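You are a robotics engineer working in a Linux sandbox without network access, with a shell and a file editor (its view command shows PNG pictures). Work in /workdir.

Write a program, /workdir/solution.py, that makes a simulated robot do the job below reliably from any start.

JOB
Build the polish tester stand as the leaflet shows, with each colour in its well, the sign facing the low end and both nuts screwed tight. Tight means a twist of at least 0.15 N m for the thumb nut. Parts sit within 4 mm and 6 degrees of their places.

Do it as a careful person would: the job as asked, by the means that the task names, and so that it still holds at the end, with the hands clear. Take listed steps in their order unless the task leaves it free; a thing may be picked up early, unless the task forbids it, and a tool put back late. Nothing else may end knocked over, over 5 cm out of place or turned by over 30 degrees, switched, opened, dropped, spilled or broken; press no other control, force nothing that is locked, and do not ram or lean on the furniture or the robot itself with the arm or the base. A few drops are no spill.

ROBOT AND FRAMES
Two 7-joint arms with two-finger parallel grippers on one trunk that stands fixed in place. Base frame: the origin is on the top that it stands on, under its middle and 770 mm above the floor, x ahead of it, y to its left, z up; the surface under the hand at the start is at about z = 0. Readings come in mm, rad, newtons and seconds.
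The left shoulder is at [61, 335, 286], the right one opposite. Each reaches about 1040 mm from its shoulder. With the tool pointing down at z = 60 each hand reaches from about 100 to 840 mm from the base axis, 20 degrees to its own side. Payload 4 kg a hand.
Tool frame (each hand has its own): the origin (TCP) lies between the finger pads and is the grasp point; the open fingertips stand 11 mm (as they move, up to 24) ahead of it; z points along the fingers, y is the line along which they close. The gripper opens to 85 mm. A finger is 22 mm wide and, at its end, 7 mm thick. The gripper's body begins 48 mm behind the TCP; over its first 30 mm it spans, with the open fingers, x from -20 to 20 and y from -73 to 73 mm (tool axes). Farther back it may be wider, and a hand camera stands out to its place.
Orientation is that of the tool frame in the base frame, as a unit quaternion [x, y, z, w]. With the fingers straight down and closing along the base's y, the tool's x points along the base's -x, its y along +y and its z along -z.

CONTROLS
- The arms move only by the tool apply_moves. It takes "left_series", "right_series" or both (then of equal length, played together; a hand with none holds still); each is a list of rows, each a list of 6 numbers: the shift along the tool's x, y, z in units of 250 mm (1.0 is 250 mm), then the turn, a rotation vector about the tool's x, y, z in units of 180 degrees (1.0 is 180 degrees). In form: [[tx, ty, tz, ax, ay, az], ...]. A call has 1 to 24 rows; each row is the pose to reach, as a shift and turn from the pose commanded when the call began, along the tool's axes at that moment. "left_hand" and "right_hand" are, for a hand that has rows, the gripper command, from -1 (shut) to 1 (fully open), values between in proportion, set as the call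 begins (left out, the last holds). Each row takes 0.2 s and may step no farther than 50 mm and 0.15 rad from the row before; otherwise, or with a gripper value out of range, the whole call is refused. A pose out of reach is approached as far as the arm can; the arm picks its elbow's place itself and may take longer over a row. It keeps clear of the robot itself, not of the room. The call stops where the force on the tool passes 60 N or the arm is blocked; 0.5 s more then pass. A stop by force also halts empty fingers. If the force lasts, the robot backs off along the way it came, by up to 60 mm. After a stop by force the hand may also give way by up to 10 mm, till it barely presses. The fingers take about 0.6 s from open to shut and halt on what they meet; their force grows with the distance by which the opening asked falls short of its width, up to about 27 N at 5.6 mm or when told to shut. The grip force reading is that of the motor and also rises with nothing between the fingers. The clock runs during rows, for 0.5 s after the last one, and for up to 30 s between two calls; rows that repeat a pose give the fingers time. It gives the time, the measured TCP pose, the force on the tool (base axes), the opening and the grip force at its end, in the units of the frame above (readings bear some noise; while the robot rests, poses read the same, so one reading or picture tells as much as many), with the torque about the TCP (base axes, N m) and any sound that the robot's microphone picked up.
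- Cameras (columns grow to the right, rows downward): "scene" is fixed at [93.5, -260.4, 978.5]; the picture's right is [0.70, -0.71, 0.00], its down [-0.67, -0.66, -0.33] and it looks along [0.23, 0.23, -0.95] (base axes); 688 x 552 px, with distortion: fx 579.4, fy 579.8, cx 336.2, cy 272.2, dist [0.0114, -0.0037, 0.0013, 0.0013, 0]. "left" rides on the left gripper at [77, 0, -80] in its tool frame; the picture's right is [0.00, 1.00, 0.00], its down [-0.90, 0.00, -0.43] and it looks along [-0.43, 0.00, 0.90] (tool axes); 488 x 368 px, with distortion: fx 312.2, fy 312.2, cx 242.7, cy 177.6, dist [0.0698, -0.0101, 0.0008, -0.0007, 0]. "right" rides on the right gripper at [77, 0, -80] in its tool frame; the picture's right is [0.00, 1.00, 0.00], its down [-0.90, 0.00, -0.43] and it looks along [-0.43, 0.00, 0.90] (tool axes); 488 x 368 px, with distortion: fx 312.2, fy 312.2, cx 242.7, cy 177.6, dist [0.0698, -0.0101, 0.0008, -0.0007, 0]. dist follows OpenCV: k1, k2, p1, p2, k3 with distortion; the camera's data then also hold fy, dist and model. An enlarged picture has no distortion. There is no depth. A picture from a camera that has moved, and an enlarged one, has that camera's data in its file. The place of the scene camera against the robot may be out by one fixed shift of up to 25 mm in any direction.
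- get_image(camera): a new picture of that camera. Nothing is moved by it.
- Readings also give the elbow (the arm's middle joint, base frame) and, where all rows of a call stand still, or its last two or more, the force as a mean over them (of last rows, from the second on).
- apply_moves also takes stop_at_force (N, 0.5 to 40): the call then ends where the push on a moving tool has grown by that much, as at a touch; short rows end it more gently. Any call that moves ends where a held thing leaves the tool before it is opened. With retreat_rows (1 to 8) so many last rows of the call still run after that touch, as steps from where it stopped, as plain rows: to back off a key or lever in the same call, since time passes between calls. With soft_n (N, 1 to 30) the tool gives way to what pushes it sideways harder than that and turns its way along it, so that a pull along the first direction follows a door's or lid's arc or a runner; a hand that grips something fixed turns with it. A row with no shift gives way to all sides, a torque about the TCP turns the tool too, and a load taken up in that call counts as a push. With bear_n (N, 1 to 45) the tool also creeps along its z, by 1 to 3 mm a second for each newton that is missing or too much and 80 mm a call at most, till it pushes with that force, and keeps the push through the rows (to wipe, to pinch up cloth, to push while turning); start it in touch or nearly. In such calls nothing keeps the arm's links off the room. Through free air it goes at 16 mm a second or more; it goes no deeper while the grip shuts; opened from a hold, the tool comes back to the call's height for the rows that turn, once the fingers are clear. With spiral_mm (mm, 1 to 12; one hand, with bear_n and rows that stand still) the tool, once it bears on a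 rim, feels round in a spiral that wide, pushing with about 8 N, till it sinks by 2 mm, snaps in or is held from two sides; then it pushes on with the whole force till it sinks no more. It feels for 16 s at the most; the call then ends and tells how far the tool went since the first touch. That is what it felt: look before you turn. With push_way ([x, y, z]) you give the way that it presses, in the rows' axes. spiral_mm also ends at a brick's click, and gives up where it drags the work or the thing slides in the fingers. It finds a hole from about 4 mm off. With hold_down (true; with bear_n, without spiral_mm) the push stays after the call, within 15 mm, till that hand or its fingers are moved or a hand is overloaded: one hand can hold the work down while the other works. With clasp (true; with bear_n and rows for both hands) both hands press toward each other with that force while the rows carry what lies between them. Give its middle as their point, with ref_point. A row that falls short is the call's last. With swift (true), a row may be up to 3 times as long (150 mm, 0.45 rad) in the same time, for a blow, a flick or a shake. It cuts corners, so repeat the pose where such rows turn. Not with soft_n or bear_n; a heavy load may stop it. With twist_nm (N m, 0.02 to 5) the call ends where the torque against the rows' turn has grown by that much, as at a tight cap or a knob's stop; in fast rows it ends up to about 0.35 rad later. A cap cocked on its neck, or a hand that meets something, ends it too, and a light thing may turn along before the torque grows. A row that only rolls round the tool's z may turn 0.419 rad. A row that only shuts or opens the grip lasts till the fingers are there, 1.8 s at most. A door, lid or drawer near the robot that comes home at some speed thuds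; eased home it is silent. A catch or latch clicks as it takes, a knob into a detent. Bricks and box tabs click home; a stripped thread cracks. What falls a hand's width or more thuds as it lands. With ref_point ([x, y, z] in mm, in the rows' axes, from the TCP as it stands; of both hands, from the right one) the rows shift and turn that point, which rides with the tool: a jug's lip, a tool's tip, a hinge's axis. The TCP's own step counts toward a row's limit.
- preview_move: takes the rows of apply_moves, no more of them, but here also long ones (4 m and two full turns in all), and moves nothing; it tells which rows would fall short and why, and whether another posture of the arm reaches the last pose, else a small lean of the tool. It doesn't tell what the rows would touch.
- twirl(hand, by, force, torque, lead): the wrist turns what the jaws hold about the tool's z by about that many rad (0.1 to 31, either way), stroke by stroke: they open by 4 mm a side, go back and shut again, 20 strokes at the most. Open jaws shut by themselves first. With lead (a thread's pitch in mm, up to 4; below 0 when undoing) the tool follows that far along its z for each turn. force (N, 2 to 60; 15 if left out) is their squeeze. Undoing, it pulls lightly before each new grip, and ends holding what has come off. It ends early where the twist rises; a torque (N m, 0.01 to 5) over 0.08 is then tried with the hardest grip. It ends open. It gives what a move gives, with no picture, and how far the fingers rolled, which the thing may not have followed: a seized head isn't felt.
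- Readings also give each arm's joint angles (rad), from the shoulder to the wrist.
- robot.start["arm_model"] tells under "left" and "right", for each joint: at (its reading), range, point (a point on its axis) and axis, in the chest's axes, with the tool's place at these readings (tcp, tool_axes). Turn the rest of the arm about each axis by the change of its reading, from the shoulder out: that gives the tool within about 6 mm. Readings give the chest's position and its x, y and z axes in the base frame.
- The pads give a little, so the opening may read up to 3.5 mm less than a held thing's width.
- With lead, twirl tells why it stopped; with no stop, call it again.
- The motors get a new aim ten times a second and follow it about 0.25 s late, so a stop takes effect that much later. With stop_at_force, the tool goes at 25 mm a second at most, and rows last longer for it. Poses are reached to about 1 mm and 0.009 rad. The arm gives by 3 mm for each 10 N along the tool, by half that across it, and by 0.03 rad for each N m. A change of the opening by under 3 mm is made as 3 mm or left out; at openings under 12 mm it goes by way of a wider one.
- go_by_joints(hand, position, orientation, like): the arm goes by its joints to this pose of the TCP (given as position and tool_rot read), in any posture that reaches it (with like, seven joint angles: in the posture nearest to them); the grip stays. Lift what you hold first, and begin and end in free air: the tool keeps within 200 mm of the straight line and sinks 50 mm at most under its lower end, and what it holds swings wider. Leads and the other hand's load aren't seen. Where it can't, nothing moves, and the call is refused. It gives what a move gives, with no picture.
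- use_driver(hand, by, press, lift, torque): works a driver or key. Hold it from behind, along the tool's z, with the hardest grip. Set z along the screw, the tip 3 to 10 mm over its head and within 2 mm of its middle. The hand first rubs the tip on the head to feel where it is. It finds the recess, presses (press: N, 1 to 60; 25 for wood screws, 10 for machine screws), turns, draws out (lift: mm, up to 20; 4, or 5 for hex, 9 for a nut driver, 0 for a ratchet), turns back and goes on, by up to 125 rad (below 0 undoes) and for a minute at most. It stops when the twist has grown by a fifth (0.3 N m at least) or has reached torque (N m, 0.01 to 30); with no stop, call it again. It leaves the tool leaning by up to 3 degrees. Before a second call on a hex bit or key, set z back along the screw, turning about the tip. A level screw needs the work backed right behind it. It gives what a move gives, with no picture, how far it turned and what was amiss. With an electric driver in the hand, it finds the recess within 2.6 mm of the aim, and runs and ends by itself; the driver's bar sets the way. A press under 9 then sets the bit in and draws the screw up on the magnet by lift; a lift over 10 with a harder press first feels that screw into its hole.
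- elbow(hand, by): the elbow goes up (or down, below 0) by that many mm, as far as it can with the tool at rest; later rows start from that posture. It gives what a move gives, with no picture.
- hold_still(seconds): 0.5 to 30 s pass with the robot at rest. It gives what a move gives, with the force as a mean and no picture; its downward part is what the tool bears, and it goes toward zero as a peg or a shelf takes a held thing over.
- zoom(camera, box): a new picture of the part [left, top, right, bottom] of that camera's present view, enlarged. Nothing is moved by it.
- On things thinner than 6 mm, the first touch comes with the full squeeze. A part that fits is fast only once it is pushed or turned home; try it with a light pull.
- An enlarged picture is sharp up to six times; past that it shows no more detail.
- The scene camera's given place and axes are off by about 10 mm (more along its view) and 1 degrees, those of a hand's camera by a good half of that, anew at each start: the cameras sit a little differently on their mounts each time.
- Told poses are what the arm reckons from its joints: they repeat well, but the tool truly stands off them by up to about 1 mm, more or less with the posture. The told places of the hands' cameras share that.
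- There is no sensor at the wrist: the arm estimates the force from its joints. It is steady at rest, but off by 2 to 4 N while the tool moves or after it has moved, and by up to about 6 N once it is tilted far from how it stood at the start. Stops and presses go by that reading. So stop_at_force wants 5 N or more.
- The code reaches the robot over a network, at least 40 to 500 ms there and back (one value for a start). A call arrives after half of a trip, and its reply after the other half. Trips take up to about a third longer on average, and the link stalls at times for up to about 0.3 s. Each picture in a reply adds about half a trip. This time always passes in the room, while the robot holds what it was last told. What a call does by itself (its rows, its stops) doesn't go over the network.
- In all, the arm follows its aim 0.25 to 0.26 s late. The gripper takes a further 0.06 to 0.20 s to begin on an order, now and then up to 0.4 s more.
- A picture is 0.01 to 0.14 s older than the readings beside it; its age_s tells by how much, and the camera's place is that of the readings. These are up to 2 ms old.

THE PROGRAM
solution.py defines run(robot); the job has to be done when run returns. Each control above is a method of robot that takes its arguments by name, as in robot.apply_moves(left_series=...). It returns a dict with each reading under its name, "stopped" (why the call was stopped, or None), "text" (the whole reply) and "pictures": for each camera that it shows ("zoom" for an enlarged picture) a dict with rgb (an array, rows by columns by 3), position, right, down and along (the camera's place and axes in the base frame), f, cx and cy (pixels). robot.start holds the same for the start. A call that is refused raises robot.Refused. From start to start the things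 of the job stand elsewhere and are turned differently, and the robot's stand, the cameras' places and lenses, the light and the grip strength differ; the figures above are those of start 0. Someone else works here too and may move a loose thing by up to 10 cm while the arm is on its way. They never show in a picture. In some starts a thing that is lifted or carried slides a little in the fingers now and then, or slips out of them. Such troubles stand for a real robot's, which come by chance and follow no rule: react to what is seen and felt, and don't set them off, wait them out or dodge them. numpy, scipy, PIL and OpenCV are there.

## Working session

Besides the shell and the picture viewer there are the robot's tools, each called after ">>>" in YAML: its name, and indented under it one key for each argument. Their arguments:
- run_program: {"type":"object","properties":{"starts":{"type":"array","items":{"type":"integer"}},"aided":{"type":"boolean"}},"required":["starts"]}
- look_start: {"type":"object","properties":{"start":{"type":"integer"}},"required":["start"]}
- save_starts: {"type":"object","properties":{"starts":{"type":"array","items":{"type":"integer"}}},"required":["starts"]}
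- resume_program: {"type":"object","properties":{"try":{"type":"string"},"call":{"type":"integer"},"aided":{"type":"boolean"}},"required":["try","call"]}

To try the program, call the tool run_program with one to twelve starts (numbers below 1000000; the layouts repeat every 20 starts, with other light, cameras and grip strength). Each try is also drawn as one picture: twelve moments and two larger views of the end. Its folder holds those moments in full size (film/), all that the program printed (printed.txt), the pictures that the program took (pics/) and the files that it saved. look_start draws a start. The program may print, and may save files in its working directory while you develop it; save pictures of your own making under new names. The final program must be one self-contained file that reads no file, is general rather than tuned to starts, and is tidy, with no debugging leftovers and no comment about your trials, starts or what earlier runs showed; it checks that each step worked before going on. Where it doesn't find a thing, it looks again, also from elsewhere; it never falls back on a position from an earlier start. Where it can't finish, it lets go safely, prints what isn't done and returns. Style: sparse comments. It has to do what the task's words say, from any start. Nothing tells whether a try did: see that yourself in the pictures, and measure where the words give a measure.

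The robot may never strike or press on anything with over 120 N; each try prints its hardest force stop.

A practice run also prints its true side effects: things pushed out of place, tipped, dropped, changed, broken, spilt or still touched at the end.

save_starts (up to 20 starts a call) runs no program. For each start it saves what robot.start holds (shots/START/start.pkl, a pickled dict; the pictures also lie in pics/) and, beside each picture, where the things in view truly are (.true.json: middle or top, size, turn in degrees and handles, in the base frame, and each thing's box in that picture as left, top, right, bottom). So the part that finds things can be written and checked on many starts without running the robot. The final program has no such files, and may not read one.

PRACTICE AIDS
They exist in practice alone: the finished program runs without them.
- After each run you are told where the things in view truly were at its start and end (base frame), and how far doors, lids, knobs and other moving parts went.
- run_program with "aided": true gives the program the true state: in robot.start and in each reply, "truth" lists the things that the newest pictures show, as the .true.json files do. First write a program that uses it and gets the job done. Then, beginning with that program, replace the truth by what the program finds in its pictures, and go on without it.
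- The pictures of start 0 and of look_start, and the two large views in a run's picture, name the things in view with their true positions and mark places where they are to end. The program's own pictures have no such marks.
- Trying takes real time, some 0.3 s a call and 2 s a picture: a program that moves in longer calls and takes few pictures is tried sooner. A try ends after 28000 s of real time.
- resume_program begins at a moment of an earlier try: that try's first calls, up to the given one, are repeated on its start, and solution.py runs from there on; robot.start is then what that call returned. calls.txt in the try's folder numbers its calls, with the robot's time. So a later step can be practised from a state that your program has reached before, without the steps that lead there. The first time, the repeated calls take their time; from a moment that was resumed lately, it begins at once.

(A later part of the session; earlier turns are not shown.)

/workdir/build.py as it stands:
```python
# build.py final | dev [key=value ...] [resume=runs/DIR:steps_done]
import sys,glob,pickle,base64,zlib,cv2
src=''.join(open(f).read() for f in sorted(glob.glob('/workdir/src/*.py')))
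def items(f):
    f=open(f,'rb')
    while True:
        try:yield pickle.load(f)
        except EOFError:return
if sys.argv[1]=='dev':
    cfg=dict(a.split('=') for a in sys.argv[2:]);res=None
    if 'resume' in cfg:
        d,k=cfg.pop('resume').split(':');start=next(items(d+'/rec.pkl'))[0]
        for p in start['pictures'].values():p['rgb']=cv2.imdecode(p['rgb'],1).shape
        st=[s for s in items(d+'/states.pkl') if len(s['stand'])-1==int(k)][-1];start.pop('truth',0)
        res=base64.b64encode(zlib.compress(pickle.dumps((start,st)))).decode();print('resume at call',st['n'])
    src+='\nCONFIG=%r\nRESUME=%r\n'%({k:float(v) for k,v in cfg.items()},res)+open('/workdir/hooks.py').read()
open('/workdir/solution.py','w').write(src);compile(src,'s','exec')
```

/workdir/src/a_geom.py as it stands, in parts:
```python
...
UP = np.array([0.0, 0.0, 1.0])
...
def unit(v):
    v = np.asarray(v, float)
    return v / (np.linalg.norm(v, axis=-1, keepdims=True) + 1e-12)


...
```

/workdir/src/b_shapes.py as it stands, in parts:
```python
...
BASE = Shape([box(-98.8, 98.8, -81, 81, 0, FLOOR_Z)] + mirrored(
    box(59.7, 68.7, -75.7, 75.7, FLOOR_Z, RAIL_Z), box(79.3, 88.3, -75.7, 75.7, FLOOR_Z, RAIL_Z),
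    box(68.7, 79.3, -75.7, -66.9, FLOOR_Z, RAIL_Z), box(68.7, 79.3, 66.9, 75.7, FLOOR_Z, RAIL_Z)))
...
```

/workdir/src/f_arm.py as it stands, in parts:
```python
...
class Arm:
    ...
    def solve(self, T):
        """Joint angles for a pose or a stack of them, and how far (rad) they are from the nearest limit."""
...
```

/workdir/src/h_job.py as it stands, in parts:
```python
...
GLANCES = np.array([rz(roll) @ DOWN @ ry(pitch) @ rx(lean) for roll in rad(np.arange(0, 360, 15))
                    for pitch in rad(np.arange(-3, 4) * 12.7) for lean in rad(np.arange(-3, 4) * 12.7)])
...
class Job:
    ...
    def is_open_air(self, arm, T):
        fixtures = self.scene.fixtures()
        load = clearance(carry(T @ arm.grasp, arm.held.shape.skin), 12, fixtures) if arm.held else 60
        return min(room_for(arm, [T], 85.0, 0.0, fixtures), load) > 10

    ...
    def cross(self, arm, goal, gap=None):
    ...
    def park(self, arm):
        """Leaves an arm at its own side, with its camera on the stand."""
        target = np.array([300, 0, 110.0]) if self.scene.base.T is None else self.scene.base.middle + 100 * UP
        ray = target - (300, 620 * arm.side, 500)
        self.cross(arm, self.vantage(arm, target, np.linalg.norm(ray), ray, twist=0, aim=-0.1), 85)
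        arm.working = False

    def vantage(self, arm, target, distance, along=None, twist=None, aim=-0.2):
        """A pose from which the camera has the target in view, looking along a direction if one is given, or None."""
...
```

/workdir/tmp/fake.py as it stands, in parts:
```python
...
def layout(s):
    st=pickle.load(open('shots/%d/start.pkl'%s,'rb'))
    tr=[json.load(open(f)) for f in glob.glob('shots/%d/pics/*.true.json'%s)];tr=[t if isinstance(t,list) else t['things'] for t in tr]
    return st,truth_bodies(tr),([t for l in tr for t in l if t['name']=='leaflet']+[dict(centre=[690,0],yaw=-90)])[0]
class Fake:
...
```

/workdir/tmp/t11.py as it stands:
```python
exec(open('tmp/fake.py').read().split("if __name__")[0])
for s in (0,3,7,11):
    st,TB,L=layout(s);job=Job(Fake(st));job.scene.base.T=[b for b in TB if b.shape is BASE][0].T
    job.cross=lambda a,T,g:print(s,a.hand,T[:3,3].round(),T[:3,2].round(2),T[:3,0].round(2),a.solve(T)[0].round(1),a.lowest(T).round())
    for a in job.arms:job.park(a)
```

```bash
cd /workdir; cat > tmp/t12.py <<'E'
exec(open('tmp/fake.py').read().split("if __name__")[0])
st,TB,L=layout(0);job=Job(Fake(st));job.scene.base.T=[b for b in TB if b.shape is BASE][0].T
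for arm in job.arms:
    target=job.scene.base.middle+100*UP;ray=target-(300,620*arm.side,500);distance=np.linalg.norm(ray);aim=-.1
    eye = arm.camera @ arm.mount
    poses, rays = GLANCES.copy(), GLANCES[:, :3, :3] @ eye[:3, :3] @ unit([0, aim, 1])
    poses[:, :3, 3] = target - distance * rays - poses[:, :3, :3] @ eye[:3, 3]
    j,sl=arm.solve(poses)
    k=np.argsort(np.linalg.norm(rays-unit(ray),axis=1))[:25]
    for i in k:print(arm.hand,poses[i,:3,3].round(),poses[i,:3,2].round(2),j[i].round(2),sl[i].round(2),job.is_open_air(arm,poses[i]),np.linalg.norm(rays[i]-unit(ray)).round(2))
E
python3 tmp/t12.py
```

```text
left [344. 523. 467.] [-0.2  -0.67 -0.71] [ 0.86  0.54  0.    0.9  -0.44  2.39 -1.55] -0.39 True 0.02
left [332. 521. 470.] [-0.06 -0.64 -0.77] [ 0.93  0.42  0.    1.03 -0.45  2.26 -1.01] -0.26 True 0.04
left [332. 513. 481.] [-0.   -0.62 -0.79] [ 0.94  0.37  0.    1.05 -0.48  2.23 -0.82] -0.23 True 0.04
left [332. 521. 470.] [ 0.06 -0.64 -0.77] [ 0.99  0.37  0.    1.11 -0.51  2.18 -0.58] -0.18 True 0.07
left [320. 523. 467.] [ 0.2  -0.67 -0.71] [ 1.11  0.32  0.    1.24 -0.59  2.12 -0.01] -0.12 True 0.08
left [322. 543. 436.] [-0.09 -0.7  -0.71] [ 0.98  0.5   0.    1.06 -0.42  2.26 -1.12] -0.26 True 0.09
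left [301. 472. 530.] [ 0.18 -0.55 -0.82] [ 1.03  0.14  0.    1.17 -0.56  2.19 -0.36] -0.19 True 0.11
left [363. 472. 530.] [-0.18 -0.55 -0.82] [ 0.72  0.45  0.    0.73 -0.48  2.44 -1.57] -0.44 True 0.12
left [342. 543. 436.] [ 0.09 -0.7  -0.71] [ 1.04  0.45  0.    1.15 -0.54  2.13 -0.32] -0.13 True 0.13
left [259. 462. 536.] [ 0.31 -0.56 -0.77] [ 1.25  0.03  0.    1.32 -0.63  2.2   0.12] -0.2 True 0.14
left [189. 503. 467.] [ 0.37 -0.6  -0.71] [ 1.53  0.11  0.    1.52 -0.49  2.15  0.19] -0.15 True 0.15
left [205. 528. 436.] [ 0.27 -0.65 -0.71] [ 1.42  0.22  0.    1.48 -0.44  2.1  -0.14] -0.1 True 0.16
left [201. 504. 470.] [ 0.22 -0.6  -0.77] [ 1.37  0.13  0.    1.43 -0.41  2.16 -0.41] -0.16 True 0.16
left [286. 465. 536.] [-0.16 -0.62 -0.77] [ 0.87  0.3   0.    0.99 -0.45  2.44 -1.93] -0.44 True 0.17
left [405. 462. 536.] [-0.31 -0.56 -0.77] [ 0.6   0.69  0.    0.33 -0.67  2.67 -2.19] -0.67 True 0.18
left [203. 496. 481.] [ 0.16 -0.6  -0.79] [ 1.31  0.12  0.    1.39 -0.39  2.2  -0.66] -0.2 True 0.18
left [243. 465. 530.] [-0.03 -0.58 -0.82] [ 1.02  0.15  0.    1.16 -0.4   2.35 -1.44] -0.35 True 0.19
left [295. 572. 381.] [-0.09 -0.78 -0.62] [ 1.07  0.61  0.    1.15 -0.37  2.22 -1.14] -0.22 True 0.19
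left [309. 434. 569.] [ 0.1  -0.46 -0.88] [ 0.85  0.11  0.    1.01 -0.52  2.26 -0.8 ] -0.26 True 0.19
left [200. 504. 470.] [ 0.11 -0.63 -0.77] [ 1.29  0.17  0.    1.38 -0.36  2.21 -0.85] -0.21 True 0.19
left [355. 434. 569.] [-0.1  -0.46 -0.88] [ 0.65  0.33  0.    0.71 -0.49  2.43 -1.46] -0.43 True 0.2
left [223. 562. 381.] [ 0.29 -0.73 -0.62] [ 1.41  0.4   0.    1.49 -0.47  2.03  0.09] -0.03 True 0.2
left [211. 509. 467.] [-0.02 -0.7  -0.71] [ 1.2   0.27  0.    1.32 -0.33  2.28 -1.39] -0.28 True 0.21
left [183. 449. 530.] [ 0.31 -0.49 -0.82] [ 1.47 -0.08  0.    1.4  -0.49  2.27 -0.17] -0.27 True 0.21
left [332. 420. 582.] [ 0.   -0.43 -0.9 ] [ 0.69  0.2   0.    0.83 -0.48  2.35 -1.19] -0.35 True 0.22
right [ 343. -516.  478.] [-0.2   0.67 -0.71] [-0.85  0.53 -0.    0.88  0.46  2.41  1.58] -0.41 True 0.01
right [ 332. -514.  481.] [-0.06  0.64 -0.77] [-0.92  0.41 -0.    1.01  0.47  2.28  1.04] -0.28 True 0.03
right [ 333. -506.  493.] [ 0.    0.62 -0.79] [-0.93  0.36 -0.    1.03  0.49  2.25  0.85] -0.25 True 0.05
right [ 333. -514.  481.] [ 0.06  0.64 -0.77] [-0.98  0.36 -0.    1.09  0.52  2.2   0.61] -0.2 True 0.06
right [ 321. -537.  445.] [-0.09  0.7  -0.71] [-0.97  0.49 -0.    1.05  0.43  2.27  1.13] -0.27 True 0.07
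right [ 322. -515.  479.] [ 0.2   0.67 -0.71] [-1.1   0.31 -0.    1.22  0.61  2.14  0.03] -0.14 True 0.07
right [ 344. -537.  446.] [ 0.09  0.7  -0.71] [-1.03  0.44 -0.    1.13  0.55  2.15  0.34] -0.15 True 0.11
right [ 301. -463.  544.] [ 0.18  0.55 -0.82] [-1.02  0.13 -0.    1.14  0.58  2.22  0.4 ] -0.22 True 0.13
right [ 364. -464.  543.] [-0.18  0.55 -0.82] [-0.7   0.45 -0.    0.68  0.52  2.48  1.62] -0.48 True 0.14
right [ 185. -495.  479.] [ 0.37  0.6  -0.71] [-1.54  0.09 -0.    1.5   0.49  2.18 -0.18] -0.18 True 0.15
right [ 201. -521.  446.] [ 0.27  0.65 -0.71] [-1.43  0.2  -0.    1.47  0.44  2.13  0.14] -0.13 True 0.16
right [ 259. -452.  550.] [ 0.31  0.56 -0.77] [-1.24  0.02 -0.    1.29  0.65  2.23 -0.08] -0.23 True 0.16
right [ 197. -496.  481.] [ 0.22  0.6  -0.77] [-1.38  0.11 -0.    1.42  0.42  2.19  0.41] -0.19 True 0.17
right [ 293. -566.  389.] [-0.09  0.78 -0.62] [-1.07  0.59 -0.    1.15  0.38  2.23  1.15] -0.23 True 0.17
right [ 198. -488.  493.] [ 0.16  0.6  -0.79] [-1.32  0.1  -0.    1.37  0.4   2.23  0.67] -0.23 True 0.18
right [ 221. -556.  389.] [ 0.29  0.73 -0.62] [-1.42  0.39 -0.    1.49  0.47  2.05 -0.09] -0.05 True 0.19
right [ 283. -456.  550.] [-0.16  0.62 -0.77] [-0.86  0.29 -0.    0.96  0.47  2.48  1.97] -0.48 True 0.19
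right [ 406. -453.  550.] [-0.31  0.56 -0.77] [-0.59  0.73 -0.    0.19  0.82  2.73  2.37] -0.73 True 0.19
right [ 195. -496.  481.] [ 0.11  0.63 -0.77] [-1.3   0.15 -0.    1.37  0.36  2.24  0.85] -0.24 True 0.2
right [ 239. -456.  543.] [-0.03  0.58 -0.82] [-1.02  0.14 -0.    1.13  0.42  2.38  1.47] -0.38 True 0.2
right [ 309. -424.  584.] [ 0.1   0.46 -0.88] [-0.83  0.11 -0.    0.95  0.55  2.3   0.85] -0.3 True 0.21
right [ 206. -501.  478.] [-0.02  0.7  -0.71] [-1.2   0.25 -0.    1.31  0.33  2.31  1.39] -0.31 True 0.21
right [ 356. -424.  584.] [-0.1   0.46 -0.88] [-0.63  0.35 -0.    0.63  0.53  2.47  1.53] -0.47 True 0.21
right [ 372. -566.  389.] [ 0.09  0.78 -0.62] [-1.04  0.62 -0.    1.1   0.59  2.12  0.12] -0.12 True 0.22
right [ 179. -439.  544.] [ 0.31  0.49 -0.82] [-1.49 -0.1  -0.    1.37  0.5   2.31  0.18] -0.31 True 0.23
```

```bash
cd /workdir; python3 - <<'E'
import re
s=open('src/h_job.py').read()
s=s.replace('''        ray = target - (300, 620 * arm.side, 500)
        self.cross(arm, self.vantage(arm, target, np.linalg.norm(ray), ray, twist=0, aim=-0.1), 85)''','''        ray = target - (300, 600 * arm.side, 440)
        self.cross(arm, self.vantage(arm, target, np.linalg.norm(ray), ray, twist=0, aim=0.35), 85)''')
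open('src/h_job.py','w').write(s)
E
python3 tmp/t11.py; python3 tmp/fake.py
```

```text
0 left [288. 507. 377.] [ 0.36 -0.3  -0.88] [ 0.25  0.94 -0.22] [ 1.2 -0.   0.   1.8 -0.5  1.5 -0.1] 340.0
0 right [ 287. -501.  388.] [ 0.36  0.3  -0.88] [ 0.25 -0.94 -0.22] [-1.2 -0.1 -0.   1.8  0.5  1.6  0.2] 350.0
3 left [367. 505. 383.] [ 0.45 -0.46 -0.77] [ 0.49  0.84 -0.22] [ 1.1  0.1  0.   1.7 -0.7  1.6  0.1] 342.0
3 right [ 336. -516.  369.] [ 0.53  0.31 -0.79] [ 0.5  -0.87  0.  ] [-1.2  0.  -0.   1.9  0.7  1.4 -0.3] 328.0
7 left [284. 516. 362.] [ 0.36 -0.3  -0.88] [ 0.25  0.94 -0.22] [ 1.2 -0.   0.   1.8 -0.5  1.5 -0.1] 324.0
7 right [ 277. -493.  404.] [ 0.36  0.3  -0.88] [ 0.25 -0.94 -0.22] [-1.2 -0.1 -0.   1.7  0.5  1.6  0.2] 366.0
11 left [351. 509. 373.] [ 0.45 -0.46 -0.77] [ 0.49  0.84 -0.22] [ 1.1  0.1  0.   1.7 -0.6  1.6  0.1] 332.0
11 right [ 321. -505.  383.] [ 0.53  0.31 -0.79] [ 0.5  -0.87  0.  ] [-1.2 -0.  -0.   1.9  0.7  1.5 -0.3] 343.0
0 t=486 blue:l w18 0/0* 1.1s | blue:l w18 45/45 0.1s | nut:l w25 45/45* 1.6s | nut:l w25 30/60* 0.4s {'red  hit': -2, 'oran hit': -2, 'yell hit': -2, 'gree hit': -2, 'blue hit': -2, 'purp hit': -2}
1 t=456 nut:l w25 15/15* 0.6s | nut:r w25 15/15* 0.5s {'red  hit': -2, 'oran hit': -2, 'yell hit': -2, 'gree hit': -2, 'blue hit': -2, 'purp hit': -2}
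2 t=395  {'red  hit': -2, 'oran hit': -2, 'yell hit': -2, 'gree hit': -2, 'blue hit': -2, 'purp hit': -2}
3 t=475 oran:r w18 30/30* 1.4s | oran:r w18 45/45 0.1s | nut:r w25 15/15* 0.5s | nut:r w25 15/15* 0.6s {'red  hit': -2, 'oran hit': -2, 'yell hit': -2, 'gree hit': -2, 'blue hit': -2, 'purp hit': -2}
4 t=488 oran:l w18 15/15* 1.2s | oran:r w18 45/45 0.1s | nut:r w25 15/15* 0.7s | nut:r w25 15/15* 0.6s {'red  hit': -2, 'oran hit': -2, 'yell hit': -2, 'gree hit': -2, 'blue hit': -2, 'purp hit': -2}
5 t=434 oran:r w18 21/30 0.1s | gree:l w18 0/0* 1.2s | gree:l w18 60/30 0.1s {'red  hit': -2, 'oran hit': -2, 'yell hit': -2, 'gree hit': -2, 'blue hit': -2, 'purp hit': -2}
6 t=505 sign:r w80 8/8* 0.8s | sign:l w80 38/60 0.0s | nut:l w25 15/15* 0.5s | nut:r w25 15/15* 0.6s {'red  hit': -2, 'oran hit': -2, 'yell hit': -2, 'gree hit': -2, 'blue hit': -2, 'purp hit': -2}
7 t=388  {'red  hit': -2, 'oran hit': -2, 'yell hit': -2, 'gree hit': -2, 'blue hit': -2, 'purp hit': -2}
8 t=382  {'red  hit': -2, 'oran hit': -2, 'yell hit': -2, 'gree hit': -2, 'blue hit': -2, 'purp hit': -2}
9 t=435 nut:l w25 15/15* 0.4s | nut:l w25 30/30* 0.6s {'side hit': -16, 'red  hit': -2, 'oran hit': -2, 'yell hit': -2, 'gree hit': -2, 'blue hit': -2, 'purp hit': -2}
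10 t=386  {'red  hit': -2, 'oran hit': -2, 'yell hit': -2, 'gree hit': -2, 'blue hit': -2, 'purp hit': -2}
11 t=454 nut:r w25 15/15* 0.4s | nut:r w25 15/15* 0.5s {'side hit': -35, 'red  hit': -2, 'oran hit': -2, 'yell hit': -2, 'gree hit': -2, 'blue hit': -2, 'purp hit': -2}
12 t=398  {'red  hit': -2, 'oran hit': -2, 'yell hit': -2, 'gree hit': -2, 'blue hit': -2, 'purp hit': -2}
13 t=445 nut:r w25 45/45* 1.2s | nut:r w25 45/45* 1.0s {'red  hit': -2, 'oran hit': -2, 'yell hit': -2, 'gree hit': -2, 'blue hit': -2, 'purp hit': -2}
14 t=448 nut:l w25 15/15* 0.4s | nut:r w25 15/15* 0.5s {'red  hit': -2, 'oran hit': -2, 'yell hit': -2, 'gree hit': -2, 'blue hit': -2, 'purp hit': -2}
15 t=466 nut:l w25 30/30* 0.8s | nut:r w25 15/15* 0.5s {'red  hit': -2, 'oran hit': -2, 'yell hit': -2, 'gree hit': -2, 'blue hit': -2, 'purp hit': -2}
16 t=395 red :l w18 11/60 0.1s {'red  hit': -2, 'oran hit': -2, 'yell hit': -2, 'gree hit': -2, 'blue hit': -2, 'purp hit': -2}
17 t=493 oran:l w18 0/0* 1.1s | oran:l w18 45/45 0.1s | nut:l w25 45/45* 1.5s | nut:l w25 30/60* 0.4s {'red  hit': -2, 'oran hit': -2, 'yell hit': -2, 'gree hit': -2, 'blue hit': -2, 'purp hit': -2}
18 t=490 gree:r w18 0/0* 1.1s | gree:r w18 45/45 0.1s | nut:r w25 15/15* 0.5s | nut:r w25 15/15* 0.6s {'side hit': -8, 'red  hit': -2, 'oran hit': -2, 'yell hit': -2, 'gree hit': -2, 'blue hit': -2, 'purp hit': -2}
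19 t=478 purp:r w31 0/0* 2.4s | purp:r w18 45/45* 1.6s | nut:r w25 15/15* 0.4s {'red  hit': -2, 'oran hit': -2, 'yell hit': -2, 'gree hit': -2, 'blue hit': -2, 'purp hit': -2}
```

```bash
cd /workdir; python3 build.py dev steps=5 setbacks=3 minutes=15
```

```text
(no output)
```

>>> run_program:
  starts: [0,7,8,10]
  aided: true

```text
start 0: the program ran to its end; ended at 262 s after 178 calls; force stops 0; side effects: none; picture: runs/009_start0/film.png
truly, at the start (base frame, mm): tester stand base middle [332.0, 13.0, 14.0], turned -18.0 degrees; stepped side middle [355.0, -280.0, 93.0], turned -90.0 degrees; well tray middle [172.0, 240.0, 16.0], turned 81.0 degrees; stepped side middle [355.0, -335.0, 93.0], turned -90.0 degrees; well tray middle [254.0, 316.0, 16.0], turned 90.0 degrees; notched brace middle [323.0, 262.0, 26.0], turned -93.0 degrees; header sign middle [410.0, 230.0, 36.0], turned 84.0 degrees; red polish tester middle [438.0, -193.0, 44.0], turned 4.0 degrees; orange polish tester middle [311.0, -237.0, 44.0], turned -126.0 degrees; yellow polish tester middle [286.0, -164.0, 44.0], turned 73.0 degrees; green polish tester middle [340.0, -173.0, 44.0], turned -16.0 degrees; blue polish tester middle [126.0, -155.0, 15.0], turned -92.0 degrees; purple polish tester middle [412.0, -137.0, 44.0], turned 107.0 degrees; thumb nut middle [210.0, -218.0, 18.0], turned 171.0 degrees; thumb nut middle [219.0, -399.0, 10.0], turned 108.0 degrees; leaflet middle [649.0, -63.0, 133.0], turned -90.0 degrees
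truly, at the end (base frame, mm): tester stand base middle [332.0, 14.0, 14.0], turned -18.0 degrees; stepped side middle [261.0, 37.0, 99.0], turned -18.0 degrees; well tray middle [336.0, 23.0, 90.0], turned -18.0 degrees; stepped side middle [402.0, -9.0, 99.0], turned -18.0 degrees; well tray middle [319.0, -26.0, 56.0], turned -18.0 degrees; notched brace middle [340.0, 39.0, 64.0], turned -18.0 degrees; header sign middle [410.0, 230.0, 36.0], turned 84.0 degrees; red polish tester middle [438.0, -193.0, 44.0], turned 4.0 degrees; orange polish tester middle [311.0, -237.0, 44.0], turned -126.0 degrees; yellow polish tester middle [286.0, -164.0, 44.0], turned 73.0 degrees; green polish tester middle [340.0, -173.0, 44.0], turned -16.0 degrees; blue polish tester middle [126.0, -155.0, 15.0], turned -92.0 degrees; purple polish tester middle [412.0, -137.0, 44.0], turned 107.0 degrees; thumb nut middle [210.0, -218.0, 18.0], turned 171.0 degrees; thumb nut middle [219.0, -399.0, 10.0], turned 108.0 degrees; stand parts board middle [289.0, 264.0, 10.0], turned -93.0 degrees
truly, parts that move: white drawer unit top drawer slides from 0 (shut) to 250 (open) mm: -0 at the start, -0 to -0 on the way, -0 at the end
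side: it slipped out of the fingers
dev stop steps

start 7: the program ran to its end; ended at 303 s after 221 calls; force stops 0; side effects: none; picture: runs/009_start7/film.png
truly, at the start (base frame, mm): tester stand base middle [326.0, 51.0, 14.0], turned 24.0 degrees; stepped side middle [363.0, -278.0, 93.0], turned -88.0 degrees; well tray middle [197.0, 318.0, 16.0], turned -91.0 degrees; stepped side middle [365.0, -333.0, 93.0], turned -88.0 degrees; well tray middle [271.0, 317.0, 16.0], turned -91.0 degrees; notched brace middle [341.0, 315.0, 26.0], turned -91.0 degrees; header sign middle [412.0, 313.0, 36.0], turned -91.0 degrees; red polish tester middle [327.0, -243.0, 44.0], turned -167.0 degrees; orange polish tester middle [251.0, -207.0, 44.0], turned 113.0 degrees; yellow polish tester middle [444.0, -194.0, 44.0], turned 144.0 degrees; green polish tester middle [290.0, -155.0, 44.0], turned 14.0 degrees; blue polish tester middle [228.0, -153.0, 44.0], turned -88.0 degrees; purple polish tester middle [432.0, -138.0, 44.0], turned 120.0 degrees; thumb nut middle [226.0, -268.0, 18.0], turned -99.0 degrees; thumb nut middle [230.0, -338.0, 18.0], turned -88.0 degrees; leaflet middle [596.0, 58.0, 133.0], turned -89.0 degrees
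truly, at the end (base frame, mm): tester stand base middle [326.0, 51.0, 14.0], turned 24.0 degrees; stepped side middle [258.0, 22.0, 99.0], turned 24.0 degrees; well tray middle [344.0, 13.0, 56.0], turned -157.0 degrees; stepped side middle [394.0, 81.0, 99.0], turned 24.0 degrees; well tray middle [323.0, 61.0, 90.0], turned -157.0 degrees; notched brace middle [315.0, 76.0, 64.0], turned 24.0 degrees; header sign middle [412.0, 313.0, 36.0], turned -91.0 degrees; red polish tester middle [327.0, -243.0, 44.0], turned -167.0 degrees; orange polish tester middle [251.0, -207.0, 44.0], turned 113.0 degrees; yellow polish tester middle [444.0, -194.0, 44.0], turned 144.0 degrees; green polish tester middle [290.0, -155.0, 44.0], turned 14.0 degrees; blue polish tester middle [228.0, -153.0, 44.0], turned -88.0 degrees; purple polish tester middle [432.0, -138.0, 44.0], turned 120.0 degrees; leaflet middle [596.0, 58.0, 133.0], turned -89.0 degrees; stand parts board middle [307.0, 316.0, 10.0], turned -91.0 degrees; polish board middle [322.0, -239.0, 10.0], turned -88.0 degrees
truly, parts that move: white drawer unit top drawer slides from 0 (shut) to 250 (open) mm: -0 at the start, -0 to -0 on the way, -0 at the end
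dev stop steps

start 8: the program ran to its end; ended at 211 s after 137 calls; force stops 0; side effects: none; picture: runs/009_start8/film.png
truly, at the start (base frame, mm): tester stand base middle [281.0, 72.0, 14.0], turned -93.0 degrees; stepped side middle [355.0, -280.0, 93.0], turned -90.0 degrees; well tray middle [177.0, 286.0, 16.0], turned 75.0 degrees; stepped side middle [355.0, -335.0, 93.0], turned -90.0 degrees; well tray middle [278.0, 300.0, 16.0], turned -90.0 degrees; notched brace middle [348.0, 300.0, 26.0], turned -90.0 degrees; header sign middle [442.0, 252.0, 36.0], turned -78.0 degrees; red polish tester middle [375.0, -150.0, 44.0], turned -90.0 degrees; orange polish tester middle [202.0, -214.0, 44.0], turned -96.0 degrees; yellow polish tester middle [438.0, -201.0, 44.0], turned -110.0 degrees; green polish tester middle [338.0, -214.0, 44.0], turned -62.0 degrees; blue polish tester middle [187.0, -160.0, 44.0], turned 33.0 degrees; purple polish tester middle [269.0, -176.0, 44.0], turned -113.0 degrees; thumb nut middle [205.0, -270.0, 18.0], turned 147.0 degrees; thumb nut middle [207.0, -348.0, 18.0], turned -27.0 degrees; leaflet middle [615.0, 70.0, 133.0], turned -82.0 degrees
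truly, at the end (base frame, mm): tester stand base middle [281.0, 72.0, 14.0], turned -93.0 degrees; stepped side middle [285.0, 146.0, 99.0], turned -93.0 degrees; well tray middle [177.0, 286.0, 16.0], turned 75.0 degrees; stepped side middle [277.0, -2.0, 99.0], turned -93.0 degrees; well tray middle [278.0, 300.0, 16.0], turned -90.0 degrees; notched brace middle [311.0, 70.0, 88.0], turned 87.0 degrees; header sign middle [442.0, 252.0, 36.0], turned -78.0 degrees; red polish tester middle [375.0, -150.0, 44.0], turned -90.0 degrees; orange polish tester middle [202.0, -214.0, 44.0], turned -96.0 degrees; yellow polish tester middle [438.0, -201.0, 44.0], turned -110.0 degrees; green polish tester middle [338.0, -214.0, 44.0], turned -62.0 degrees; blue polish tester middle [187.0, -160.0, 44.0], turned 33.0 degrees; purple polish tester middle [269.0, -176.0, 44.0], turned -113.0 degrees; thumb nut middle [205.0, -270.0, 18.0], turned 147.0 degrees; thumb nut middle [207.0, -348.0, 18.0], turned -27.0 degrees; sand satin eyeshadow palette lid middle [215.0, -684.0, 205.0], turned to -0.0 degrees (shut 0.0, open 115.0)
truly, parts that move: sand satin eyeshadow palette lid turns from 0 (shut) to 115 (open) degrees: -0 at the start, -0 to -0 on the way, -0 at the end
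brace: it doesn't go in from this grip
Not done: there is nowhere to put the brace down

start 10: the program ran to its end; ended at 242 s after 163 calls; force stops 0; side effects: none; picture: runs/009_start10/film.png
truly, at the start (base frame, mm): tester stand base middle [269.0, 41.0, 14.0], turned 28.0 degrees; stepped side middle [365.0, -277.0, 93.0], turned -85.0 degrees; well tray middle [182.0, 286.0, 16.0], turned -91.0 degrees; stepped side middle [370.0, -332.0, 93.0], turned -85.0 degrees; well tray middle [271.0, 304.0, 16.0], turned -101.0 degrees; notched brace middle [326.0, 285.0, 26.0], turned -91.0 degrees; header sign middle [411.0, 337.0, 36.0], turned -107.0 degrees; red polish tester middle [374.0, -146.0, 44.0], turned -85.0 degrees; orange polish tester middle [230.0, -218.0, 44.0], turned -85.0 degrees; yellow polish tester middle [300.0, -152.0, 44.0], turned -85.0 degrees; green polish tester middle [424.0, -175.0, 44.0], turned -91.0 degrees; blue polish tester middle [356.0, -211.0, 44.0], turned 87.0 degrees; purple polish tester middle [432.0, -232.0, 44.0], turned 85.0 degrees; thumb nut middle [216.0, -178.0, 18.0], turned 5.0 degrees; thumb nut middle [213.0, -362.0, 18.0], turned 100.0 degrees; leaflet middle [624.0, 26.0, 133.0], turned -84.0 degrees
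truly, at the end (base frame, mm): tester stand base middle [270.0, 39.0, 14.0], turned 28.0 degrees; stepped side middle [205.0, 5.0, 99.0], turned 28.0 degrees; well tray middle [266.0, 49.0, 90.0], turned -152.0 degrees; stepped side middle [335.0, 75.0, 99.0], turned 28.0 degrees; well tray middle [290.0, 1.0, 56.0], turned -152.0 degrees; notched brace middle [258.0, 63.0, 64.0], turned 28.0 degrees; header sign middle [411.0, 337.0, 36.0], turned -107.0 degrees; red polish tester middle [374.0, -146.0, 44.0], turned -85.0 degrees; orange polish tester middle [230.0, -218.0, 44.0], turned -85.0 degrees; yellow polish tester middle [300.0, -152.0, 44.0], turned -85.0 degrees; green polish tester middle [424.0, -175.0, 44.0], turned -91.0 degrees; blue polish tester middle [356.0, -211.0, 44.0], turned 87.0 degrees; purple polish tester middle [432.0, -232.0, 44.0], turned 85.0 degrees; thumb nut middle [216.0, -178.0, 18.0], turned 5.0 degrees; thumb nut middle [213.0, -362.0, 18.0], turned 100.0 degrees; stand parts board middle [292.0, 285.0, 10.0], turned -91.0 degrees
dev stop steps
```

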